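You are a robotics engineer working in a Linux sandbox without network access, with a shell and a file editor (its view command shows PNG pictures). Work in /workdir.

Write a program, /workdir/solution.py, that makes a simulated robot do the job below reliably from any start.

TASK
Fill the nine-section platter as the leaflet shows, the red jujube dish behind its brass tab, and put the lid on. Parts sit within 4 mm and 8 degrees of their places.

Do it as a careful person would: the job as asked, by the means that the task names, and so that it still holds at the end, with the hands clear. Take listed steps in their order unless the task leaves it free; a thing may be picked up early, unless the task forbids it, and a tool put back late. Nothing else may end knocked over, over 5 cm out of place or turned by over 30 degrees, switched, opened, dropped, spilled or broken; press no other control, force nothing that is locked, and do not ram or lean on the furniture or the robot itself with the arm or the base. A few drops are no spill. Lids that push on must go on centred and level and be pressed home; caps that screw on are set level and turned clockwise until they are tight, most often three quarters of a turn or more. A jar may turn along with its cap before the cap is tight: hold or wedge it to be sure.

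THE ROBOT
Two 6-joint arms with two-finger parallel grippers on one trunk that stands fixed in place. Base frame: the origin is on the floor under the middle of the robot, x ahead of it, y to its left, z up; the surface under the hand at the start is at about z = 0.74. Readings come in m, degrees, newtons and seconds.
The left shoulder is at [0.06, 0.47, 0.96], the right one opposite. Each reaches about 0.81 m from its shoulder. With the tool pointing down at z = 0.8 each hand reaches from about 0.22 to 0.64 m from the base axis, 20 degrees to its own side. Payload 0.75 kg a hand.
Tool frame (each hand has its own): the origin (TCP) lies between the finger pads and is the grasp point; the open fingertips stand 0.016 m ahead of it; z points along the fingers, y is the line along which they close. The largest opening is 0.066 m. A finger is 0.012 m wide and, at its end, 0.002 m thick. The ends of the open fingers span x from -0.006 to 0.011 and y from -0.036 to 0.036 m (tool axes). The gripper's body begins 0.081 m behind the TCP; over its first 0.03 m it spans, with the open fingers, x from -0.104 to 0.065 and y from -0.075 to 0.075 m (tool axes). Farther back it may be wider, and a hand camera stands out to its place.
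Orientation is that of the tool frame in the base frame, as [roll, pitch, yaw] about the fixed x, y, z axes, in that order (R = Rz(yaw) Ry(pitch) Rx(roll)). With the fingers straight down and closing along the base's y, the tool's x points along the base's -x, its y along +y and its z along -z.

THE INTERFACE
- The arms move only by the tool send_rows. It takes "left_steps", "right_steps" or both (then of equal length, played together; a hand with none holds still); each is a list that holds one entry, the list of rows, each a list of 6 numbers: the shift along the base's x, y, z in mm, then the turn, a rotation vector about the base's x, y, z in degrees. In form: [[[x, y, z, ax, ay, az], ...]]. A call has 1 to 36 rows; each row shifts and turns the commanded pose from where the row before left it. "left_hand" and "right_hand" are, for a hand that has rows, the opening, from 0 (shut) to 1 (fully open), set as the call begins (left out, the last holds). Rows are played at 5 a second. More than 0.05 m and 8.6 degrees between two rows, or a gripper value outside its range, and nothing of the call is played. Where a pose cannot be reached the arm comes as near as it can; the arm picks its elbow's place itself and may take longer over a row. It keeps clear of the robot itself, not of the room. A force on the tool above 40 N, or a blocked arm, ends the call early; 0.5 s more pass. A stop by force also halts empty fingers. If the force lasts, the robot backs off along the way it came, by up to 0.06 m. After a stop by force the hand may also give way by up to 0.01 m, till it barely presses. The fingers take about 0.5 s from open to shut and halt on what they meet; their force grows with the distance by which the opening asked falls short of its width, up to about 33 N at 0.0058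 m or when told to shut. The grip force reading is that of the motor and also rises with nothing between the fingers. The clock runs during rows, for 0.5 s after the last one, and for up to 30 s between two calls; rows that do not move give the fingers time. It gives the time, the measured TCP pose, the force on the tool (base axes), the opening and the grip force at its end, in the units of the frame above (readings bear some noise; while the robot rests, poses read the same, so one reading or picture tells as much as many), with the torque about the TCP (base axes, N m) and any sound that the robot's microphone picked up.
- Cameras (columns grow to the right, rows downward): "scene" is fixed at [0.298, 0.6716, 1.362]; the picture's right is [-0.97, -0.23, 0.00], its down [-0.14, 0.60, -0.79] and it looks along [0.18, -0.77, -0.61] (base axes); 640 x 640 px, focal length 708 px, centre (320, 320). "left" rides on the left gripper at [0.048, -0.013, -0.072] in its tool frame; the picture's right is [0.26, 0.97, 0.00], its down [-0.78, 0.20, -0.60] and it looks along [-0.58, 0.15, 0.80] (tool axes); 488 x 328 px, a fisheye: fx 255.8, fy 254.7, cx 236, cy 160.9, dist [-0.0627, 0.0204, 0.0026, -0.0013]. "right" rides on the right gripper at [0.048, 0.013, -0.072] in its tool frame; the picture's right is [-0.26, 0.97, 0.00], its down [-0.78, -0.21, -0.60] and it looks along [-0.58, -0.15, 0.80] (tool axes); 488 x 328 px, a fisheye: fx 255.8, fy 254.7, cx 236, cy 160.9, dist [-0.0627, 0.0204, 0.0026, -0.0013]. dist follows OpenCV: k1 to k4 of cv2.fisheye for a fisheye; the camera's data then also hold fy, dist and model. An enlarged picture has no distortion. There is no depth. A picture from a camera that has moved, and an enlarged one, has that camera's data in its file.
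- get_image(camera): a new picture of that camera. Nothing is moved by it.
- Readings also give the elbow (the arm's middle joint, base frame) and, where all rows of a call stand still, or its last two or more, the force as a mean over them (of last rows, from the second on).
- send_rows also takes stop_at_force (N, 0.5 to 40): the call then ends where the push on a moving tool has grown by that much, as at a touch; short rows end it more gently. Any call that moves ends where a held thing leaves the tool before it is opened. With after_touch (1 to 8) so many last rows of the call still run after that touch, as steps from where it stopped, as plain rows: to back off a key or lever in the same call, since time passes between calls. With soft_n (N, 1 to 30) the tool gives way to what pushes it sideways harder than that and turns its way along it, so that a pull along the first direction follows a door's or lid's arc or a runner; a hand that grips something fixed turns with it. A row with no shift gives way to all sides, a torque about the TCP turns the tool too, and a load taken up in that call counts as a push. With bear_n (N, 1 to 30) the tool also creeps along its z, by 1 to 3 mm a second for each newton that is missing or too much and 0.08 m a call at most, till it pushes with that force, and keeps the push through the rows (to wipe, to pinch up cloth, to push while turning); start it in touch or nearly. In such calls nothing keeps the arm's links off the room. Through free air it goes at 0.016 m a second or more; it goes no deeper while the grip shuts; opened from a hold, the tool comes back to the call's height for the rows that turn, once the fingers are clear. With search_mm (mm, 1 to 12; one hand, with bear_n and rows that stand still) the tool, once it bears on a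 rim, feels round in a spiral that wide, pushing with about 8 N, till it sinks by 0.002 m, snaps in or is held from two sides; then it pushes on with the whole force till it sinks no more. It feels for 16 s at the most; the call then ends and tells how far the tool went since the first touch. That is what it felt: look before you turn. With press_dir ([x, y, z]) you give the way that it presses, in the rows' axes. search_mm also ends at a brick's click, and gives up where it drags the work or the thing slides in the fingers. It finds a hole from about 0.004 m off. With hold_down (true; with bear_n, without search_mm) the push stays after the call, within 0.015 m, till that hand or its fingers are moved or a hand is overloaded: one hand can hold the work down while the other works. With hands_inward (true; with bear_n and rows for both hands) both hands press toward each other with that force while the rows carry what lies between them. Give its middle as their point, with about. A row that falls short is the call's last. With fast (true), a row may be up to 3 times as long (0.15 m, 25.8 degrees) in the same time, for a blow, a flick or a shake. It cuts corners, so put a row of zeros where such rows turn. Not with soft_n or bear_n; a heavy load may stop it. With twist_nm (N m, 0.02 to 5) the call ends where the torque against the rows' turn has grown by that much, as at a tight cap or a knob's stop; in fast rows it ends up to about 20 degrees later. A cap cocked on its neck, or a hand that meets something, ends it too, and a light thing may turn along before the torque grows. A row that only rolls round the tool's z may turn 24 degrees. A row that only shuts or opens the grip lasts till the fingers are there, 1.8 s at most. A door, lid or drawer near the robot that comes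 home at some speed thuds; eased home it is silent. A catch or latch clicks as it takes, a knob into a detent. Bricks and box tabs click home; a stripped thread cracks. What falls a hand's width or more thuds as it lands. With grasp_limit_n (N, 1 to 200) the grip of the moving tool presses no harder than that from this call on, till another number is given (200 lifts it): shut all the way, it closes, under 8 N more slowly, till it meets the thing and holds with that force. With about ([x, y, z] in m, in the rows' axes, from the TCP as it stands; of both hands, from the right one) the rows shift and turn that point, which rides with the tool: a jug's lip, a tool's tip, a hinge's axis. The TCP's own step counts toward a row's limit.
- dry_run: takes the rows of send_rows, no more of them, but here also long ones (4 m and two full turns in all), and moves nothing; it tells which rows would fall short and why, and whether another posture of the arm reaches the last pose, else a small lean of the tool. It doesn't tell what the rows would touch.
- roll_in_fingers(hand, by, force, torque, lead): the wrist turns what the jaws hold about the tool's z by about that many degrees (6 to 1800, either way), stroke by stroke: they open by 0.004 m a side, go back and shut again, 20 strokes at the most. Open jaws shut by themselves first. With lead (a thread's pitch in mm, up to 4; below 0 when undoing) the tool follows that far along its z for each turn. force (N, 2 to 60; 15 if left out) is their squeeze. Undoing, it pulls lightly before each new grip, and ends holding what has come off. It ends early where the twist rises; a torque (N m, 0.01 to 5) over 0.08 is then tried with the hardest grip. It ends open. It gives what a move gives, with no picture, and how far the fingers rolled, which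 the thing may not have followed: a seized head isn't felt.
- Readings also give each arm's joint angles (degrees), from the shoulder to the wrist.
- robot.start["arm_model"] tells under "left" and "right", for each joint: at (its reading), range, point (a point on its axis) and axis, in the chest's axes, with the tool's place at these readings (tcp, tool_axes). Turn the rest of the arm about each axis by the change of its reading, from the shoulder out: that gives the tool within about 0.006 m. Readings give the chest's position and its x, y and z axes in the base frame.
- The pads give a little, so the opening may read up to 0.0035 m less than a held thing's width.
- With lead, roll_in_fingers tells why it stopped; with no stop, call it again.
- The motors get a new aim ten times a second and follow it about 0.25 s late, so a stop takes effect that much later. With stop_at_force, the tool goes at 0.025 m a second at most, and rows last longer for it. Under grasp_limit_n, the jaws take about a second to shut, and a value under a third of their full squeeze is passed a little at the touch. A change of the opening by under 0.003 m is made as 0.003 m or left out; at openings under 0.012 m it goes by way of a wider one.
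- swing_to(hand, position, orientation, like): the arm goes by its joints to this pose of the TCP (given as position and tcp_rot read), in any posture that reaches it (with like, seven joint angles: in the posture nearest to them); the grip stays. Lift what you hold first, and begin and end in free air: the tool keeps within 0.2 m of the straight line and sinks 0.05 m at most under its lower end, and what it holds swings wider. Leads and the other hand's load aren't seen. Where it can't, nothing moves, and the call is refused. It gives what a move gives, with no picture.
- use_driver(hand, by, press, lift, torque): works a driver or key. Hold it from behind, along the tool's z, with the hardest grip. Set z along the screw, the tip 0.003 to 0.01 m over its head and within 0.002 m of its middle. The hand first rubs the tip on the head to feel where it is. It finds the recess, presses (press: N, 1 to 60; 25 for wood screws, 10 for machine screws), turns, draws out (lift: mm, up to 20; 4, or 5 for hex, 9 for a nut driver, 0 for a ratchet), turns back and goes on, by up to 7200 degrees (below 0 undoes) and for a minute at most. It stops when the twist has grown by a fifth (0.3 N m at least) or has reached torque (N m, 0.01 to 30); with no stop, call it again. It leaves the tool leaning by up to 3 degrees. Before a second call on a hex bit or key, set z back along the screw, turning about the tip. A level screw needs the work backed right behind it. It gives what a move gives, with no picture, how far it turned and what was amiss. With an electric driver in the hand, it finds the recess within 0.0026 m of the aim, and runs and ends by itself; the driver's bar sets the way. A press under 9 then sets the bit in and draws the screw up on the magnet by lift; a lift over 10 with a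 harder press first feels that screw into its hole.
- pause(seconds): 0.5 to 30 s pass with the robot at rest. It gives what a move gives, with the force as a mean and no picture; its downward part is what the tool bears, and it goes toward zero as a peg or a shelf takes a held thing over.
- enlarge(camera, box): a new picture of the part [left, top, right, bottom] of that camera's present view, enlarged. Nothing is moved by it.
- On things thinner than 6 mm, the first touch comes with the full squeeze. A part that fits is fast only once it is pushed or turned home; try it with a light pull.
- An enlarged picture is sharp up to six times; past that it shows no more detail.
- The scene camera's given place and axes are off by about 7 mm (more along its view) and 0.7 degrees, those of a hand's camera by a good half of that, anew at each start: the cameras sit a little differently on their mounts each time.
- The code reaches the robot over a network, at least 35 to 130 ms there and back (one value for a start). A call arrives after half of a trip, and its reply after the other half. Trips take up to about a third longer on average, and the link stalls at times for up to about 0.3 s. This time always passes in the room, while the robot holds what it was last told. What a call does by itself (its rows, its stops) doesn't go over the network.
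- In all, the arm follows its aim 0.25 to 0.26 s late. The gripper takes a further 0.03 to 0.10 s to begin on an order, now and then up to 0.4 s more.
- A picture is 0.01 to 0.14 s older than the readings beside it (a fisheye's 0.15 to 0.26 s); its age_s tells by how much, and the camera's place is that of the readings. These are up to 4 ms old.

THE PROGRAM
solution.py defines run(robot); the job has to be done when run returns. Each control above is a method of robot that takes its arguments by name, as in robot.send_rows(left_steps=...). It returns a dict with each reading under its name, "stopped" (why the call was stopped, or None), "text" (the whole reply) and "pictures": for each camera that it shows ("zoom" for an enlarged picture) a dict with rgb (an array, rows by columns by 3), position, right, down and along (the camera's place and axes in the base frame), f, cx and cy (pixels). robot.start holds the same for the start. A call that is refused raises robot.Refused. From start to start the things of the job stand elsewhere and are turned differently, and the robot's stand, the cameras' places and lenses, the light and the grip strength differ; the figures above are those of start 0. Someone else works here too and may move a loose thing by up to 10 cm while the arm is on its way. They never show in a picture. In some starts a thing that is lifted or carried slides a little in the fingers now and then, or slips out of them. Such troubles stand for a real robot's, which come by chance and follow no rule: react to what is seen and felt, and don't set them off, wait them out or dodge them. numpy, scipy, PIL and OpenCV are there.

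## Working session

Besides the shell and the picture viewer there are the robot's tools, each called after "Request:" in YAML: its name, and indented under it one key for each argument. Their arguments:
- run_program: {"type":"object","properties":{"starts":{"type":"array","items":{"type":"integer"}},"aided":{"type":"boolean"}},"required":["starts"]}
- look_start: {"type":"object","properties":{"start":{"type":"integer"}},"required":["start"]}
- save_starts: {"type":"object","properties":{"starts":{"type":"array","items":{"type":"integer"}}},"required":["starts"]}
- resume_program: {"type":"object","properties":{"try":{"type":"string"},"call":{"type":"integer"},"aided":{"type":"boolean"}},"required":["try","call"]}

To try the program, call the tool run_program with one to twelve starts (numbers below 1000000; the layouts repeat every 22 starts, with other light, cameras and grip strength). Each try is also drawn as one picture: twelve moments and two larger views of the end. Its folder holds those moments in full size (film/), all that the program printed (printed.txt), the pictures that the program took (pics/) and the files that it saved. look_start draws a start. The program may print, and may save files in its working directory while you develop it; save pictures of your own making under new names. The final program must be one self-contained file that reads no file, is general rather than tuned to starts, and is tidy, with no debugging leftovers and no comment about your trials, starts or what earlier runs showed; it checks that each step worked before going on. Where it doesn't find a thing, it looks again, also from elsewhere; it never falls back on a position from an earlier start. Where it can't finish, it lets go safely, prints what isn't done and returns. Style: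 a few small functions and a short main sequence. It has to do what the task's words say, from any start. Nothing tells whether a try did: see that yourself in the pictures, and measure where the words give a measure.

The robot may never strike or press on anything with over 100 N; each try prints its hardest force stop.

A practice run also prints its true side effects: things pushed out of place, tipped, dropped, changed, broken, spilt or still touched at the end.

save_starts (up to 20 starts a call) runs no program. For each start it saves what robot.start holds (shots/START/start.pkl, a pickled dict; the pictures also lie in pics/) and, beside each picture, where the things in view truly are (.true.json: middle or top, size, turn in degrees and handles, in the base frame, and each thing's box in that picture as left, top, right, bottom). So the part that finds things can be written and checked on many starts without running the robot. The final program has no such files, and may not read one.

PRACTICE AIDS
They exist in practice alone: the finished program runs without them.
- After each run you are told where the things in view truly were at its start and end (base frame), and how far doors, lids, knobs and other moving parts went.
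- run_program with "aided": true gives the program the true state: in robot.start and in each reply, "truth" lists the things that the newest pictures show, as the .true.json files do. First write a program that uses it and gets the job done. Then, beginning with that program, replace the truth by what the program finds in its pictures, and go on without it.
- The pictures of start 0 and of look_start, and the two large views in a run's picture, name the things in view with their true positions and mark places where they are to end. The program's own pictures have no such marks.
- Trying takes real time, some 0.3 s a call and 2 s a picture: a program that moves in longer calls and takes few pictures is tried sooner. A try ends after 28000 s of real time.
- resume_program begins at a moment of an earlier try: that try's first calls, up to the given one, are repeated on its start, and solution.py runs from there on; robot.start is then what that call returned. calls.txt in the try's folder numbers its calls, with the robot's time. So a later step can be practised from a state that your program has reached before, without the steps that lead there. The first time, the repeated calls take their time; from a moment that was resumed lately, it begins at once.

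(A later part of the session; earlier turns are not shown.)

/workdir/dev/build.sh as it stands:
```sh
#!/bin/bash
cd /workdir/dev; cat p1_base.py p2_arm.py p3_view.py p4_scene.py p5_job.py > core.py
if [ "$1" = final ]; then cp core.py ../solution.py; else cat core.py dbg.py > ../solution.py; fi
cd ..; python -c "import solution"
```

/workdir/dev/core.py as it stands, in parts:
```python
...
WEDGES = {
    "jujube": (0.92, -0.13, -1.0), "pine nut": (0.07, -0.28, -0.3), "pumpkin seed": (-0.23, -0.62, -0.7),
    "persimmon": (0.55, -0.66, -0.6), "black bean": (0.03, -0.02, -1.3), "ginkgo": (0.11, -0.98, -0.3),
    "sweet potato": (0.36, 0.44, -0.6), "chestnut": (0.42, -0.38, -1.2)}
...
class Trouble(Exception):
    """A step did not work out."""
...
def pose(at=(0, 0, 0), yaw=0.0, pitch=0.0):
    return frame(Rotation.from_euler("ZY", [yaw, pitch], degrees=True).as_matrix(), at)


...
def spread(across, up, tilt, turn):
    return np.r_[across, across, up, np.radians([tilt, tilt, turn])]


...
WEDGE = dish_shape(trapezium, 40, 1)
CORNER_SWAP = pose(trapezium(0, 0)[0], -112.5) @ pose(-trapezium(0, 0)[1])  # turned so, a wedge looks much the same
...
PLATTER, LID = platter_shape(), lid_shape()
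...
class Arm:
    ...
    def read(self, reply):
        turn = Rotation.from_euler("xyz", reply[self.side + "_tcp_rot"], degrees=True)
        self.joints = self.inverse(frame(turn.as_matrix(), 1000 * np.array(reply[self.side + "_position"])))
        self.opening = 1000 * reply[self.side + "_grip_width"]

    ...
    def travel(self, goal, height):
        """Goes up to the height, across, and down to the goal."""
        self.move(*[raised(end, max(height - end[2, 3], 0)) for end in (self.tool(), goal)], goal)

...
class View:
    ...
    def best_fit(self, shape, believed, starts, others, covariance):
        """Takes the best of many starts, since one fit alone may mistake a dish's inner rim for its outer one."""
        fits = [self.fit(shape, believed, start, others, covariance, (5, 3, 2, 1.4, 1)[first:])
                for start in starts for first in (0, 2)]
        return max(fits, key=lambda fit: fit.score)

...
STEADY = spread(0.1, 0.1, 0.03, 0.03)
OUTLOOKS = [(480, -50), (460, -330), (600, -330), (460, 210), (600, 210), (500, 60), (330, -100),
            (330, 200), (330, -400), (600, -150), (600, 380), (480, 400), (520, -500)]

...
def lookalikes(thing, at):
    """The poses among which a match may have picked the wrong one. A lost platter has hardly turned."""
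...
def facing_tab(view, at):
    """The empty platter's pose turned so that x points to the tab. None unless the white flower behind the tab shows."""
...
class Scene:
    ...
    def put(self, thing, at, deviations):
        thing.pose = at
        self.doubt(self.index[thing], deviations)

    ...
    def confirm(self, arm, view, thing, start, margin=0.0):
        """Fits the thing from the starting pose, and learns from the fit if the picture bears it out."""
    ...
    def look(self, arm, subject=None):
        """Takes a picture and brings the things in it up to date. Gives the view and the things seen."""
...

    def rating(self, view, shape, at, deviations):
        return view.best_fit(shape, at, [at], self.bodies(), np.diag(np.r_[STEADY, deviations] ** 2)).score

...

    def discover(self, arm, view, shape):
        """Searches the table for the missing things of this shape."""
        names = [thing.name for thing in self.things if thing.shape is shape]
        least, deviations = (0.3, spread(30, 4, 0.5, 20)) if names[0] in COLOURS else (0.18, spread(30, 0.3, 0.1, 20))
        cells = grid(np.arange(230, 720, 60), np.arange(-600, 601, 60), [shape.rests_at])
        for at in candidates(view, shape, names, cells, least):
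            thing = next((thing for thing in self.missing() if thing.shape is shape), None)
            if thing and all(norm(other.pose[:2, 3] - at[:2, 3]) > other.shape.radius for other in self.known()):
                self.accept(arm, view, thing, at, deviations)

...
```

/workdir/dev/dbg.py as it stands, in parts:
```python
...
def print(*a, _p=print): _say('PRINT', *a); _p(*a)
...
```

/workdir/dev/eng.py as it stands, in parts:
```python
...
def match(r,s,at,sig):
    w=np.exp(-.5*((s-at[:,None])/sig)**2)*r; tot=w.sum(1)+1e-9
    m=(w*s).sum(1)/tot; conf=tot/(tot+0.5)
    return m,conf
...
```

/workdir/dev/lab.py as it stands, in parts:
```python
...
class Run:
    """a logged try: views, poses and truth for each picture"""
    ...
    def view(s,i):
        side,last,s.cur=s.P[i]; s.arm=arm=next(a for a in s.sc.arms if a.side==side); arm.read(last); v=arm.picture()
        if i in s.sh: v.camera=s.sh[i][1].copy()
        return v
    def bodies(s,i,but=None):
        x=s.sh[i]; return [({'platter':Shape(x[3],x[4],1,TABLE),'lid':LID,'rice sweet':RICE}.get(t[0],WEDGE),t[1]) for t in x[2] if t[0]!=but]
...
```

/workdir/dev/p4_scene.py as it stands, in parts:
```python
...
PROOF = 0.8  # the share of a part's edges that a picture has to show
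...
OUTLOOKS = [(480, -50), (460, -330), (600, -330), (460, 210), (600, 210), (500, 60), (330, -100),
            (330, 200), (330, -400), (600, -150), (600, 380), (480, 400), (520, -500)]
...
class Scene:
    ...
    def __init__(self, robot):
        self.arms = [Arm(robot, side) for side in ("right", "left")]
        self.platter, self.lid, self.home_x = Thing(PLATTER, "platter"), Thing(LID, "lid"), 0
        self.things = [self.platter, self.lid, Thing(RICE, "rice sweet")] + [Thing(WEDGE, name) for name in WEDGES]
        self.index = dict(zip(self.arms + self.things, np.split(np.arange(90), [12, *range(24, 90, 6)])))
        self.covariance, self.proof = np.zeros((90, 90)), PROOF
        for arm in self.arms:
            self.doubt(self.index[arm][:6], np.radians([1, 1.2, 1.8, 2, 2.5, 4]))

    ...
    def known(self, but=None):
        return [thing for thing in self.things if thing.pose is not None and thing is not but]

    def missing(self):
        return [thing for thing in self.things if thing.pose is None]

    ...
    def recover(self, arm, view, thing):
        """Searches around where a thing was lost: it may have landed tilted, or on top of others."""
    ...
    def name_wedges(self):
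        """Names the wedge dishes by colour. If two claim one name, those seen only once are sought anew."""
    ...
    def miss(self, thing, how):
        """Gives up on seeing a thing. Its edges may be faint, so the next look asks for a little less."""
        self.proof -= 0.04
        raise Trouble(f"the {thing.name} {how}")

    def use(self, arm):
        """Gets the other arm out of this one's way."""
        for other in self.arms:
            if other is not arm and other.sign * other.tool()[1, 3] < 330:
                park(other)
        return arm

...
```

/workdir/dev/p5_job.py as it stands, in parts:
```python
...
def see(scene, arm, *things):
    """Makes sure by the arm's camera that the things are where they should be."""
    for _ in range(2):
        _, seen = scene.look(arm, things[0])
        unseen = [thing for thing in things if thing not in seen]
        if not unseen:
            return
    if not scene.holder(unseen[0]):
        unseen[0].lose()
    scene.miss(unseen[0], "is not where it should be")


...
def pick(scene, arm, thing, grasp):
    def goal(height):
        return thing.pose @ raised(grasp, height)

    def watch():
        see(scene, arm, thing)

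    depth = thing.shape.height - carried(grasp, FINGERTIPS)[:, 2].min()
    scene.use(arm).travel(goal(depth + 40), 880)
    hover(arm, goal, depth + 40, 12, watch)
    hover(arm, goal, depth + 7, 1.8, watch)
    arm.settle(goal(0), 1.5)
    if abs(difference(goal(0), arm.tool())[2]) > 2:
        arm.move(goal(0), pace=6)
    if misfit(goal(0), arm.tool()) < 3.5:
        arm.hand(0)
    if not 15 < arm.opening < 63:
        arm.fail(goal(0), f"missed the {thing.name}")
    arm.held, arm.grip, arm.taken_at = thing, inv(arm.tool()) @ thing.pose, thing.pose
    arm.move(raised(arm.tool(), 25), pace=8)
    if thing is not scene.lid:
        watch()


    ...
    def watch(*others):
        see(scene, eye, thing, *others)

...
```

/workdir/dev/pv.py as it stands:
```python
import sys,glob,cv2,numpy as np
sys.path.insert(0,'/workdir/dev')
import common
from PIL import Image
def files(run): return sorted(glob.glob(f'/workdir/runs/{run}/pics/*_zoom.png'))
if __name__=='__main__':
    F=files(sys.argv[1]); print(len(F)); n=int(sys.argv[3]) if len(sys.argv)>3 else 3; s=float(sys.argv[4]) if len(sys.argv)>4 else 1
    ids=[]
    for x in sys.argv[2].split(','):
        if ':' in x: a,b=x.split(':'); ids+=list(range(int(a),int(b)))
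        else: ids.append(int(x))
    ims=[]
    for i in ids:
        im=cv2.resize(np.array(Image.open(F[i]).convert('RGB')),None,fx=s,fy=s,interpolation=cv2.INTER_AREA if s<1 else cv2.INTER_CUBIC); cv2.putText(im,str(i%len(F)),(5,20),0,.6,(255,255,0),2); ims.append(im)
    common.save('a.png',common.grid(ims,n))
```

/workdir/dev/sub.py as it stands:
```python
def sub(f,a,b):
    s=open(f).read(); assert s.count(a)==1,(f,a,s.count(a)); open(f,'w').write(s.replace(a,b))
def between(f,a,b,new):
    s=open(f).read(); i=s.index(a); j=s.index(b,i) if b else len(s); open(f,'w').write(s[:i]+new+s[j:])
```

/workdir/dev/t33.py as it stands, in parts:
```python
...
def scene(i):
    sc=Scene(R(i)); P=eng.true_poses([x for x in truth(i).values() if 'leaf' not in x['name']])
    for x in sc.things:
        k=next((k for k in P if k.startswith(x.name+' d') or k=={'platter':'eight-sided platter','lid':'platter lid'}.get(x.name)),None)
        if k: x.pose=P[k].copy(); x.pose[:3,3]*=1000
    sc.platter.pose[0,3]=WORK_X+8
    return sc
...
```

```bash
cd /workdir/dev; awk '/STOPPED/{f=1} f' ../runs/024_start130/log.txt | grep -v "  move\|  hand" | cut -c1-170 | head -24;  awk '/STOPPED/{f=1} f' ../runs/024_start130/log.txt | grep "recover\|discover" | grep -v "er missing 1" | cut -c1-170; awk '/STOPPED/{f=1} f' ../runs/024_start130/log.txt | grep "SURVEY\|PLAN"| cut -c1-170; python pv.py 024_start130 79,80,81,82,83,84 3 0.9
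```

```text
[228 p79] STOPPED stopped in row 7 (right hand): the held thing left the tool; the commanded pose is now the measured one
[233 p79] PRINT Trying again: the right arm stopped: stopped in row 7 (right hand): the held thing left the tool; the commanded pose is now the measured one.
[236 p80] look left plat:0.95/102 | plat err[-1.8  0.8 -0. ]0
[236 p80] discover !blac:0.84/9 !blac:0.84/9 missing 1
[236 p80] recover missing 1
[238 p81] look left plat:0.99/64 | plat err[-1.9  0.7 -0.1]0
[238 p81] discover missing 1
[238 p81] recover missing 1
[241 p82] look right plat:0.95/137 | plat err[-1.8  0.5 -0.1]-0
[241 p82] discover missing 1
[241 p82] recover missing 1
[244 p83] look left rice:1.00/5 |
[244 p83] discover missing 1
[244 p83] recover missing 1
[246 p84] look left rice:1.00/10 |
[246 p84] discover missing 1
[246 p84] recover missing 1
[249 p85] look right plat:0.96/77 | plat err[-1.5  0.1 -0.1]-0
[249 p85] discover missing 1
[249 p85] recover missing 1
[252 p86] look left rice:1.00/15 |
[252 p86] discover missing 1
[252 p86] recover missing 1
[254 p87] look left  |
[236 p80] discover !blac:0.84/9 !blac:0.84/9 missing 1
[273 p94] discover !blac:0.86/9 !blac:0.86/9 missing 1
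[310 p108] discover !blac:0.83/8 !blac:0.81/9 missing 1
[347 p122] discover blac:0.83/9 missing 0
[347 p122] SURVEY blac[281.3  86.2 745.2] [ 0.4  0.2 -0.4 -0.8  0.5 -1.6] [ 0.3 -0.  -0.5 -0.4  2.3  4.6]
[347 p122] PLAN black bean right at [281.3  86.2 745.2] turn -90 lean -10 seat tilt0
[373 p131] PLAN rice sweet left at [624.  115.7 747.4] turn -45 lean 30 seat tilt0
[397 p139] PLAN lid right at [ 520.2 -470.4  739.9] turn -0 lean 0 seat tilt0
150
```

View /workdir/dev/a.png

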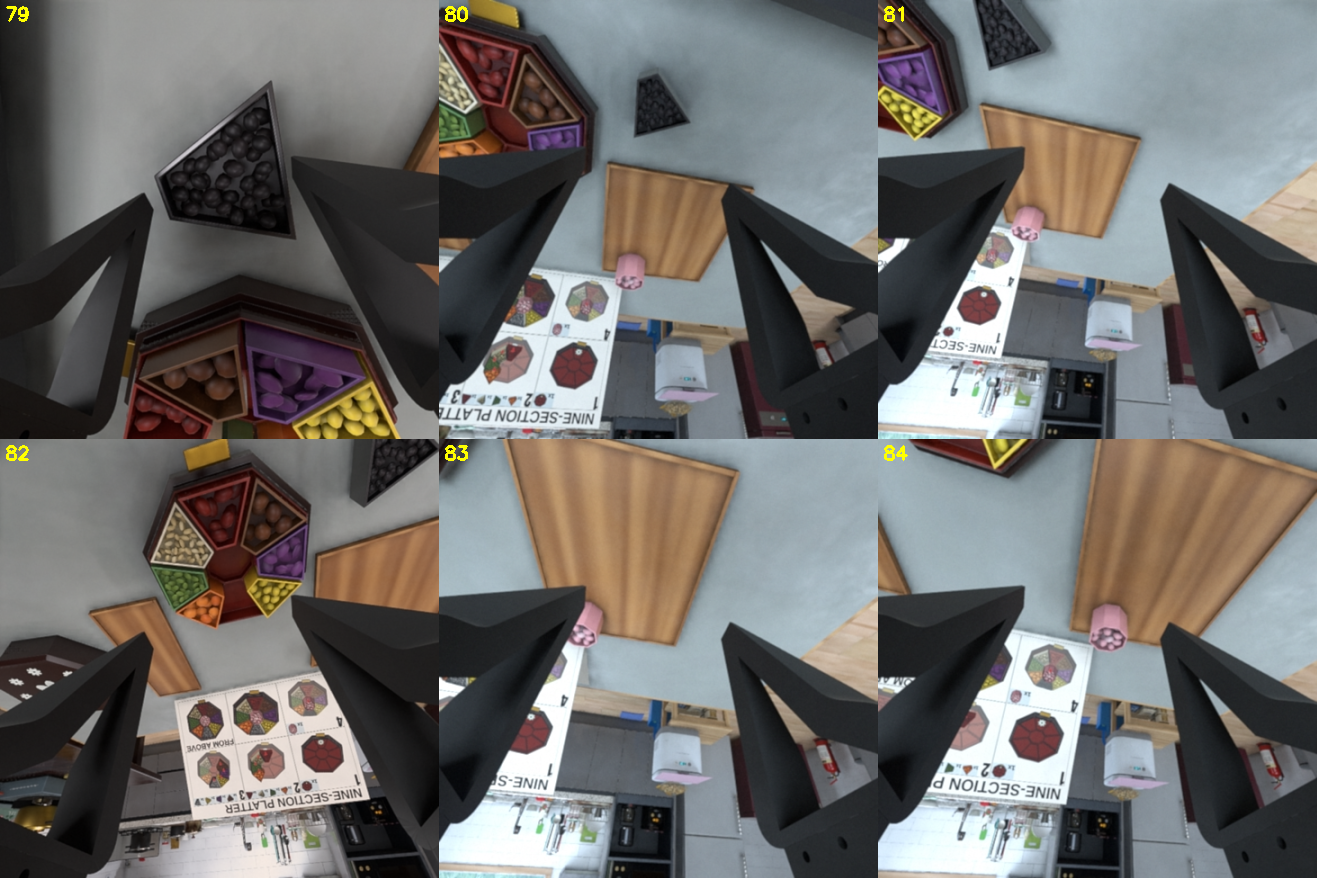

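```bash
cd /workdir/dev; cat sub.py; cat t49.py; cat > t50.py <<'E'
# margin of the true pose over its corner twins in the hover pictures of logged picks
import sys,re
from lab import *
out=[]
for d in sys.argv[1:]:
  for dd in sorted(glob.glob(f'/workdir/runs/{d}*')):
    run=dd.split('/')[-1]; R=Run(run); L=open(dd+'/log.txt').read().split('\n'); name=None; row=[]
    for l in L:
        m=re.match(r'\[\d+ p(\d+)\] (PLAN|look|  hand|PRINT) ?(.*)',l)
        if not m: continue
        if m[2]=='PLAN': name=re.split(' left| right',m[3])[0]; n=0
        elif m[2]!='look': name=None
        elif name in WEDGES and 'EX:' in l:
            i=int(m[1]); v=R.view(i); B=R.bodies(i,name); T=next(t[1] for t in R.sh[i][2] if t[0]==name)
            s=[v.best_fit(WEDGE,at,[at],B,np.diag(np.r_[STEADY,spread(10,4,.5,10)]**2)).score for at in (T,T@CORNER_SWAP,T@inv(CORNER_SWAP))]
            row.append((round(s[0]-max(s[1:])),round(s[0]),name[:4],i,n)); n+=1
    row.sort(); print(run,len(row),row[:3],flush=True)
E
(python t50.py 024_start12 024_start130 023 > o1 2>&1 &) ; python t50.py 022_start11 > o2 2>&1; sleep 20; cat o1 o2
```

```text
def sub(f,a,b):
    s=open(f).read(); assert s.count(a)==1,(f,a,s.count(a)); open(f,'w').write(s.replace(a,b))
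def between(f,a,b,new):
    s=open(f).read(); i=s.index(a); j=s.index(b,i) if b else len(s); open(f,'w').write(s[:i]+new+s[j:])
from lab import *
import sys
from multiprocessing import Pool
# replay the first survey's pictures with the present code
def work(run):
    R=Run(run); sc=R.sc; tr={}; n=None; flower=None
    for i in range(2,15):
        if R.P[i][1][R.P[i][0]+'_position'][2]<0.96: break
        R.view(i); arm=R.arm; view,_=sc.look(arm); tr.update(R.truth(i))
        for shape in dict.fromkeys(t.shape for t in sc.missing()):
            if shape is sc.platter.shape or sc.platter.pose is not None: sc.discover(arm,view,shape)
        sc.name_wedges()
        if flower is None and sc.platter.pose is not None: flower=i
        if not sc.missing(): n=i; break
    bad=[]
    for t in sc.known():
        x=tr.get({'platter':'eight-sided platter','lid':'platter lid'}.get(t.name,t.name))
        if not x: continue
        p=360/t.shape.symmetry if t is not sc.platter else 360; e=(yaw_of(t.pose)-x['yaw']+90+p/2)%p-p/2; d=norm(t.pose[:2,3]-1000*np.array(x['centre'][:2]))
        if abs(e)>12 or d>25: bad.append((t.name,round(e),round(d)))
    return f"{run[4:]}:{flower},{n or 'miss '+str([t.name for t in sc.missing()])}"+(f' BAD{bad}' if bad else '')
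if __name__=='__main__':
    runs=[d.split('/')[3] for d in sorted(glob.glob('/workdir/runs/0*/log.pkl')) if d.split('/')[3][:3] in sys.argv[1].split(',')]
    with Pool(2) as p: print('  '.join(p.map(work,runs,1)))
024_start126 20 [(10, 38, 'pers', 10, 0), (10, 41, 'pine', 30, 0), (11, 41, 'blac', 77, 0)]
024_start127 20 [(11, 43, 'ches', 42, 0), (12, 53, 'pine', 26, 0), (13, 52, 'pers', 10, 0)]
024_start128 6 [(8, 39, 'pers', 10, 0), (11, 48, 'pump', 18, 0), (16, 39, 'pump', 22, 0)]
024_start129 36 [(-23, 39, 'ches', 61, 1), (-19, 33, 'ches', 48, 1), (-17, 34, 'ches', 60, 0)]
024_start130 22 [(10, 43, 'pers', 13, 0), (10, 46, 'pine', 33, 0), (11, 33, 'ches', 50, 0)]
023_start125 20 [(10, 47, 'juju', 39, 0), (10, 50, 'pine', 31, 0), (11, 39, 'ches', 48, 0)]
022_start113 22 [(10, 35, 'blac', 83, 0), (10, 39, 'ches', 49, 0), (10, 48, 'pine', 32, 0)]
022_start114 20 [(9, 42, 'pers', 36, 0), (9, 51, 'pine', 56, 0), (10, 36, 'pump', 48, 0)]
022_start115 20 [(9, 49, 'pine', 31, 0), (11, 45, 'pers', 10, 0), (12, 38, 'pump', 22, 0)]
022_start116 22 [(9, 41, 'pers', 20, 0), (10, 31, 'ches', 57, 0), (11, 37, 'blac', 90, 0)]
022_start117 22 [(10, 38, 'pers', 14, 0), (10, 42, 'pine', 38, 0), (11, 36, 'blac', 89, 0)]
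022_start118 20 [(8, 39, 'pine', 26, 0), (11, 46, 'pers', 10, 0), (12, 37, 'juju', 35, 0)]
022_start119 20 [(8, 44, 'pine', 31, 0), (11, 39, 'blac', 77, 0), (11, 44, 'pers', 11, 0)]
```

```bash
cd /workdir/dev; cp core.py core_v24.py; python - <<'E'
from sub import *
sub('p4_scene.py','''OUTLOOKS = [(480, -50), (460, -330), (600, -330), (460, 210), (600, 210), (500, 60), (330, -100),
            (330, 200), (330, -400), (600, -150), (600, 380), (480, 400), (520, -500)]''',
'''OUTLOOKS = [(480, -50), (460, -330), (600, -330), (460, 210), (600, 210), (500, 60), (330, -100), (330, 200), (330, -400),
            (600, -150), (600, 380), (480, 400), (520, -500), (230, 110), (230, -130), (230, 330), (230, -330)]''')
between('p4_scene.py','    def rating(','    def discover(','''    def rating(self, view, thing, at):
        covariance = np.diag(np.r_[STEADY, spread(20, 4, 8 if at[2, 2] < 0.99 else 0.5, 15)] ** 2)
        return view.best_fit(thing.shape, at, [at], self.bodies(thing), covariance).score

    def likeliest(self, view, thing, match):
        return max(lookalikes(thing, match), key=lambda at: self.rating(view, thing, at))

    def accept(self, arm, view, thing, match, deviations):
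        """Takes a match for the missing thing if it fits closely, or else notes it for a nearer look."""
        self.put(thing, self.likeliest(view, thing, match), deviations)
        if not self.confirm(arm, view, thing, thing.pose, 0.12):
            thing.pose = None
            self.hints.append(match[:2, 3])
        elif thing.shape is PLATTER:
            thing.pose = facing_tab(view, thing.pose)

''')
E
sed -n '/def discover/,/def miss/p' p4_scene.py
```

```text
    def discover(self, arm, view, shape):
        """Searches the table for the missing things of this shape."""
        names = [thing.name for thing in self.things if thing.shape is shape]
        least, deviations = (0.3, spread(30, 4, 0.5, 20)) if names[0] in COLOURS else (0.18, spread(30, 0.3, 0.1, 20))
        cells = grid(np.arange(230, 720, 60), np.arange(-600, 601, 60), [shape.rests_at])
        for at in candidates(view, shape, names, cells, least):
            thing = next((thing for thing in self.missing() if thing.shape is shape), None)
            if thing and all(norm(other.pose[:2, 3] - at[:2, 3]) > other.shape.radius for other in self.known()):
                self.accept(arm, view, thing, at, deviations)

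    def recover(self, arm, view, thing):
        """Searches around where a thing was lost: it may have landed tilted, or on top of others."""
        cells = grid(span(120, 60), span(120, 60), TABLE + np.array([4, 25, 49])) + thing.last_pose[:3, 3] * [1, 1, 0]
        deviations = spread(30, 10, 8, 20)
        view.discount(self.bodies())
        matches = candidates(view, thing.shape, [thing.name], cells, 0.25, (14, 27))
        scores = np.array([self.rating(view, thing.shape, at, deviations) for at in matches])
        for best in np.argsort(-scores):
            if thing.pose is None and scores[best] > 15 * self.proof:
                self.accept(arm, view, thing, matches[best], deviations)

    def name_wedges(self):
        """Names the wedge dishes by colour. If two claim one name, those seen only once are sought anew."""
        wedges = [thing for thing in self.things if thing.shape is WEDGE]
        names = [wedge.name for wedge in wedges]
        gaps = np.zeros((len(names), len(names)))
        for row, wedge in zip(gaps, wedges):
            row[:] = [colour_gap(np.median(wedge.colours, 0), name) for name in names] if wedge.colours else 0
        rows, columns = linear_sum_assignment(gaps)
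        for wedge, column in zip(wedges, columns):
            wedge.name = names[column]
            if len(wedge.colours) == 1 and gaps[rows, columns].max() > 0.2:
                wedge.lose()

    def survey(self):
        """Looks over the table until every thing is found, first where a lost one was seen last."""
        places = [thing.last_pose[:2, 3] for thing in self.missing() if thing.last_pose is not None][:1]
        places += sorted(OUTLOOKS, key=lambda place: norm(np.subtract(place, (places + OUTLOOKS)[0])))
        for x, y in places:
            if not self.missing():
                return
            arm = self.use(self.arms[int(y > 0)])
            arm.travel(pose((np.clip(x - 65, 260, 535), y, 990), 0, np.interp(x, (240, 330), (185, 165))), 900)
            view, _ = self.look(arm)
            for shape in dict.fromkeys(thing.shape for thing in self.missing()):
                if shape is self.platter.shape or self.platter.pose is not None:
                    self.discover(arm, view, shape)
            for thing in self.missing():
                if thing.last_pose is not None and self.platter.pose is not None:
                    self.recover(arm, view, thing)
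            self.name_wedges()
        if self.missing():
            self.miss(self.missing()[0], "is nowhere to be seen")

    def miss(self, thing, how):
```

```bash
cd /workdir/dev; python - <<'E'
from sub import *
between('p4_scene.py','    def rating(','    def discover(','''    def rating(self, view, thing, at, deviations):
        return view.best_fit(thing.shape, at, [at], self.bodies(thing), np.diag(np.r_[STEADY, deviations] ** 2)).score

    def likeliest(self, view, thing, match, deviations):
        return max(lookalikes(thing, match), key=lambda at: self.rating(view, thing, at, deviations))

    def vacant(self, at):
        return all(norm(thing.pose[:2, 3] - at[:2, 3]) > thing.shape.radius for thing in self.known())

    def accept(self, arm, view, thing, match, deviations):
        """Takes a match for the missing thing if it fits closely, or else notes it for a nearer look."""
        self.put(thing, self.likeliest(view, thing, match, deviations), deviations)
        if not self.confirm(arm, view, thing, thing.pose, 0.12):
            thing.pose = None
            self.hints.append(match)
        elif thing.shape is PLATTER:
            thing.pose = facing_tab(view, thing.pose)

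''')
sub('p4_scene.py','''            if thing and all(norm(other.pose[:2, 3] - at[:2, 3]) > other.shape.radius for other in self.known()):''','''            if thing and self.vacant(at):''')
sub('p4_scene.py','self.rating(view, thing.shape, at, deviations) for at in matches','self.rating(view, thing, at, deviations) for at in matches')
between('p4_scene.py','    def survey(','    def miss(','''    def scan(self, x, y, height):
        """Looks from this height for the missing things around a place."""
        arm = self.use(self.arms[int(y > 0)])
        over = np.clip((x - 65, y), (260, -500), (535, 500))
        arm.travel(pose((*over, height), 0, np.interp(x, (240, 330), (185, 165))), 900)
        view, _ = self.look(arm)
        for shape in dict.fromkeys(thing.shape for thing in self.missing()):
            if shape is self.platter.shape or self.platter.pose is not None:
                self.discover(arm, view, shape)
        for thing in self.missing():
            if thing.last_pose is not None and self.platter.pose is not None:
                self.recover(arm, view, thing)
        self.name_wedges()

    def survey(self):
        """Looks over the table until every thing is found, first where a lost one was seen last."""
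        places = [thing.last_pose[:2, 3] for thing in self.missing() if thing.last_pose is not None][:1]
        places += sorted(OUTLOOKS, key=lambda place: norm(np.subtract(place, (places + OUTLOOKS)[0])))
        for place in places:
            self.hints = []
            if self.missing():
                self.scan(*place, 990)
            hint = next(filter(self.vacant, self.hints), None)
            if self.missing() and hint is not None:
                self.scan(*hint[:2, 3], 910)
        if self.missing():
            self.miss(self.missing()[0], "is nowhere to be seen")

''')
sub('p4_scene.py','self.covariance, self.proof = np.zeros((90, 90)), PROOF','self.covariance, self.proof, self.hints = np.zeros((90, 90)), PROOF, []')
sub('p5_job.py','''        _, seen = scene.look(arm, things[0])
        unseen = [thing for thing in things if thing not in seen]
        if not unseen:
            return
''','''        view, seen = scene.look(arm, things[0])
        unseen = [thing for thing in things if thing not in seen]
        if not unseen:
            return view
''')
sub('p5_job.py','''    def watch():
        see(scene, arm, thing)

    depth = thing''','''    def watch():
        deviations = spread(10, 4, 0.5, 10)
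        at = scene.likeliest(see(scene, arm, thing), thing, thing.pose, deviations)
        if at is not thing.pose:
            scene.put(thing, at, deviations)
            raise Trouble(f"the {thing.name} is turned otherwise than it seemed from afar")

    depth = thing''')
sub('p5_job.py','''    if thing is not scene.lid:
        watch()
''','''    if thing is not scene.lid:
        see(scene, arm, thing)
''')
E
./build.sh; sed -n '/^def pick/,/^def carry/p' p5_job.py
```

```text
def pick(scene, arm, thing, grasp):
    def goal(height):
        return thing.pose @ raised(grasp, height)

    def watch():
        deviations = spread(10, 4, 0.5, 10)
        at = scene.likeliest(see(scene, arm, thing), thing, thing.pose, deviations)
        if at is not thing.pose:
            scene.put(thing, at, deviations)
            raise Trouble(f"the {thing.name} is turned otherwise than it seemed from afar")

    depth = thing.shape.height - carried(grasp, FINGERTIPS)[:, 2].min()
    scene.use(arm).travel(goal(depth + 40), 880)
    hover(arm, goal, depth + 40, 12, watch)
    hover(arm, goal, depth + 7, 1.8, watch)
    arm.settle(goal(0), 1.5)
    if abs(difference(goal(0), arm.tool())[2]) > 2:
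        arm.move(goal(0), pace=6)
    if misfit(goal(0), arm.tool()) < 3.5:
        arm.hand(0)
    if not 15 < arm.opening < 63:
        arm.fail(goal(0), f"missed the {thing.name}")
    arm.held, arm.grip, arm.taken_at = thing, inv(arm.tool()) @ thing.pose, thing.pose
    arm.move(raised(arm.tool(), 25), pace=8)
    if thing is not scene.lid:
        see(scene, arm, thing)


def carry(scene, arm, goal):
```

```bash
cd /workdir/dev; python - <<'E'
from sub import *
sub('p4_scene.py','''    def vacant(self, at):
        return all(norm(thing.pose[:2, 3] - at[:2, 3]) > thing.shape.radius for thing in self.known())

''','')
sub('p4_scene.py','''            if thing and self.vacant(at):''','''            if thing and all(norm(other.pose[:2, 3] - at[:2, 3]) > other.shape.radius for other in self.known()):''')
sub('p4_scene.py','''            hint = next(filter(self.vacant, self.hints), None)
            if self.missing() and hint is not None:
                self.scan(*hint[:2, 3], 910)
''','''            if self.missing() and self.hints:
                self.scan(*self.hints[0], 910)
''')
sub('p4_scene.py','self.hints.append(match)','self.hints.append(match[:2, 3])')
E
./build.sh
```

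```text
(no output)
```

Request:
run_program:
  starts: [129]
  aided: true

```text
start 129: the program ran to its end; ended at 830 s after 351 calls; force stops 0; side effects: none; picture: runs/025_start129/film.png
truly, at the start (base frame, m): eight-sided platter middle [0.56, 0.01, 0.757], turned -90.0 degrees; jujube dish middle [0.59, 0.203, 0.767], turned -84.0 degrees; pine nut dish middle [0.563, -0.171, 0.767], turned -93.0 degrees; pumpkin seed dish middle [0.491, 0.309, 0.767], turned -85.0 degrees; persimmon dish middle [0.469, -0.173, 0.767], turned -86.0 degrees; black bean dish middle [0.679, 0.318, 0.767], turned -91.0 degrees; ginkgo dish middle [0.496, 0.199, 0.767], turned -85.0 degrees; sweet potato dish middle [0.657, -0.169, 0.767], turned -86.0 degrees; chestnut dish middle [0.585, 0.313, 0.767], turned -91.0 degrees; rice sweet dish middle [0.684, 0.208, 0.775], turned -85.0 degrees; platter lid middle [0.568, -0.378, 0.779], turned -78.0 degrees; slim dish tray middle [0.563, -0.171, 0.745], turned -89.0 degrees
truly, at the end (base frame, m): eight-sided platter middle [0.566, 0.006, 0.757], turned -90.0 degrees; jujube dish middle [0.51, 0.005, 0.769], turned -90.0 degrees; pumpkin seed dish middle [0.573, -0.058, 0.769], turned 0.0 degrees; ginkgo dish middle [0.619, 0.05, 0.769], turned 135.0 degrees; chestnut dish middle [0.529, 0.05, 0.769], turned -135.0 degrees; platter lid middle [0.575, 0.005, 0.801], turned 135.0 degrees; wide dish tray middle [0.587, 0.258, 0.745], turned -87.0 degrees; slim dish tray middle [0.563, -0.171, 0.745], turned -89.0 degrees
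Trying again: the right hand does not get there.
calls 351 pics 110 cpu 160
```

```bash
cd /workdir/dev; python summ.py 025; L=../runs/025_start129/log.txt; sed -n '1,/SURVEY/p' $L | grep -v "missing 1.$" | cut -c1-170; grep -B22 -A3 "PRINT Trying" $L | cut -c1-170
```

```text
025_start129 calls 351 reseat 0 F20 truth 10 ok
    [313 p100] PRINT Trying again: the right hand does not get there.
[1 p-1]   move right miss [-3.4 -1.9  1.6 -0.2  1.2 -0.1] F [0.7 0.6 1.9] w65.9
[3 p0]   move left miss [-0.5  2.4  1.2  0.  -0.2 -0.4] F [-2.4  1.3  0.4] w65.9
[5 p1]   move left miss [-0.5 -2.4  2.   0.5  0.5  0.1] F [-0.2 -0.7 -2.6] w65.9
[6 p1]   move right miss [  1.4   2.1 -12.6  -0.7  -0.9  -0.2] F [-3.3 -4.7 -1.6] w65.9
[7 p2] look right  |
[7 p2] discover juju:1.00/10 pine:1.00/17 pump:1.00/10 !pers:0.73/5 !pers:0.73/5 missing 7
[8 p2]   move right miss [-0.7  1.   0.3  0.7 -0.  -0.4] F [0.2 0.7 0.8] w65.9
[9 p3] look right plat:1.00/124 swee:0.97/13 pers:1.00/31 pine:1.00/23 | plat err[-7.1  4.7 -0. ]1
[9 p3] discover missing 7
[9 p3] discover missing 7
[9 p3] discover missing 7
[10 p3]   move right miss [ 0.5  2.4 10.5  0.9 -0.   0.4] F [ 2.9  1.8 -0.1] w65.9
[11 p3]   move left miss [  5.1   1.9 -17.1   1.8   0.9  -0. ] F [-2.9  4.  -0.1] w65.9
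[12 p4] look left plat:0.99/104 pine:1.00/14 | plat err[-2.4 -1.5 -0. ]-0
[12 p4] discover missing 7
[12 p4] discover rice:0.97/8 missing 6
[12 p4] discover juju:1.00/19 pump:1.00/14 missing 4
[13 p4]   move left miss [-5.1 -2.   4.7 -1.  -1.8  0.5] F [ 3.8 -1.5 -0.2] w65.9
[14 p4]   move right miss [  1.5  -1.5 -14.2  -1.    0.1   0. ] F [-5.2 -3.2 -1.9] w65.9
[15 p5] look right plat:0.98/89 swee:1.00/13 pine:1.00/24 | plat err[-1.9 -1.8 -0. ]-0
[15 p5] discover missing 4
[15 p5] discover !juju:0.71/5 missing 4
[16 p5]   move right miss [ 5.2  0.2  6.2  0.5 -0.3  0.1] F [ 4.7  0.7 -1. ] w65.9
[17 p6] look right !swee:0.60/-0 |
[17 p6] discover lid:1.00/49 missing 3
[17 p6] discover missing 3
[18 p6]   move right miss [ 0.3 -1.1 -0.8 -0.2 -1.  -0.1] F [-1.4 -3.8 -1.6] w65.9
[19 p7] look right pers:1.00/10 |
[19 p7] discover missing 3
[20 p7]   move right miss [ 1.5  1.8  7.3  1.5 -0.6 -0.4] F [0.9 0.  0.1] w65.9
[21 p7]   move left miss [ 4.   0.8 -8.   1.1  0.4 -0.2] F [-2.2  2.7 -0.2] w65.9
[22 p8] look left plat:0.99/66 gink:1.00/17 pump:1.00/14 | plat err[-2.1 -1.6 -0. ]-0
[22 p8] discover juju:1.00/8 blac:1.00/11 ches:1.00/9 missing 0
[22 p8] SURVEY plat[566.    8.5 740. ] lid[ 564.8 -378.1  740. ] rice[682.5 207.3 746.4] swee[ 656.4 -171.6  745.5] pers[ 466.1 -175.5  747.9] pine[ 560.9 -172.9  747.6] 
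[292 p94] look left plat:0.95/43 EX:0.94/37+0,t2 | plat err[ 0.7 -1.1 -0.4]-0 lid err[ 0.8 -0.5 -1.3]-0 TILT3
[293 p94]   move right miss [ 0.1  1.4  0.8  0.2 -0.   0.3] F [ 4.1  7.1 -2.1] w25.4
[294 p95] look left plat:0.99/50 EX:0.94/37+1,t1 | plat err[ 1.1 -1.6 -0.4]-0 lid err[ 0.  -0.9 -1.2]-0
[295 p95]   move right miss [-0.8  0.2  1.   0.3  0.1  0.3] F [ 0.5  1.  -1.3] w25.4
[296 p96] look left plat:0.98/36 EX:0.85/31-0,t0 | plat err[ 1.5 -1.6 -0.3]-0 lid err[ 0.9 -1.8 -1.1]0
[297 p96]   move right miss [-0.8 -0.4 -0.5  0.1 -0.   0.1] F [-1.  -2.1 -2.7] w25.4
[298 p97] look left plat:0.96/26 EX:0.94/35+0,t0 | plat err[ 1.9 -1.7 -0.3]-0 lid err[ 0.3  1.8 -0.4]-0 TILT1
[299 p97]   move right miss [-0.2  1.   1.  -0.3 -0.2 -0.2] F [ 3.4  6.1 -3.1] w25.4
[300 p98] look left plat:0.98/29 EX:0.94/35+0,t0 | plat err[ 2.1 -1.8 -0.3]0 lid err[ 1.1  2.1 -0.7]-1 TILT1
[301 p98]   move right miss [-0.6 -0.7 -0.6 -0.1 -0.3  0.2] F [ 4.   6.8 -2.5] w25.4
[302 p99] look left plat:1.00/29 EX:0.90/35+0,t0 | plat err[ 2.3 -1.8 -0.2]0 lid err[ 2.  -0.7 -0.8]-0 TILT1
[303 p99]   move right miss [-0.9 -0.4 -0.3 -0.2  0.1 -0.1] F [-3.2 -5.8 -2.4] w25.4
[304 p100] look left plat:0.96/27 EX:0.89/34+0,t0 | plat err[ 2.5 -1.9 -0.2]0 lid err[ 1.   2.4 -0.6]-1 TILT1
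[305 p100]   hand 0 w25.4 31.6
[306 p100]   move right miss [-1.5 -2.5  1.6  1.  -2.  -0.1] F [ 0.5  1.  -2. ] w25.4
[307 p100]   move right miss [-0.5 -0.1  3.3  0.1 -0.3  0.3] F [-6.2 -1.3  1.7] w25.4
[308 p100]   hand 1 w65.5 0.0
[309 p100]   move right miss [ 0.3 -0.2  2.4  0.  -0.3  0.3] F [ 0.1 -0.3 -2.6] w65.5
[310 p100]   hand 1 w65.5 0.0
[311 p100]   move right miss [ 1.1 -0.2  0.6 -0.1  0.2  0.1] F [ 0.7  0.1 -1.9] w65.5
[312 p100]   hand 1 w65.9 0.1
[313 p100]   move left miss [-1.1 -0.1 -1.1  0.2  0.1 -0.9] F [ 0.5  0.7 -2.8] w65.9
[313 p100] PRINT Trying again: the right hand does not get there.
[313 p100] PLAN lid right at [ 566.5 -379.6  741.8] turn 45 lean 0 seat tilt0
[314 p100]   move left miss [ 3.6  2.6  4.4  1.4 -1.   0.2] F [ 2.9 -0.3  0.1] w65.9
[315 p100]   move right miss [-0.4  2.  -1.3  0.2  0.7 -0.5] F [0.5 0.4 1. ] w65.5
```

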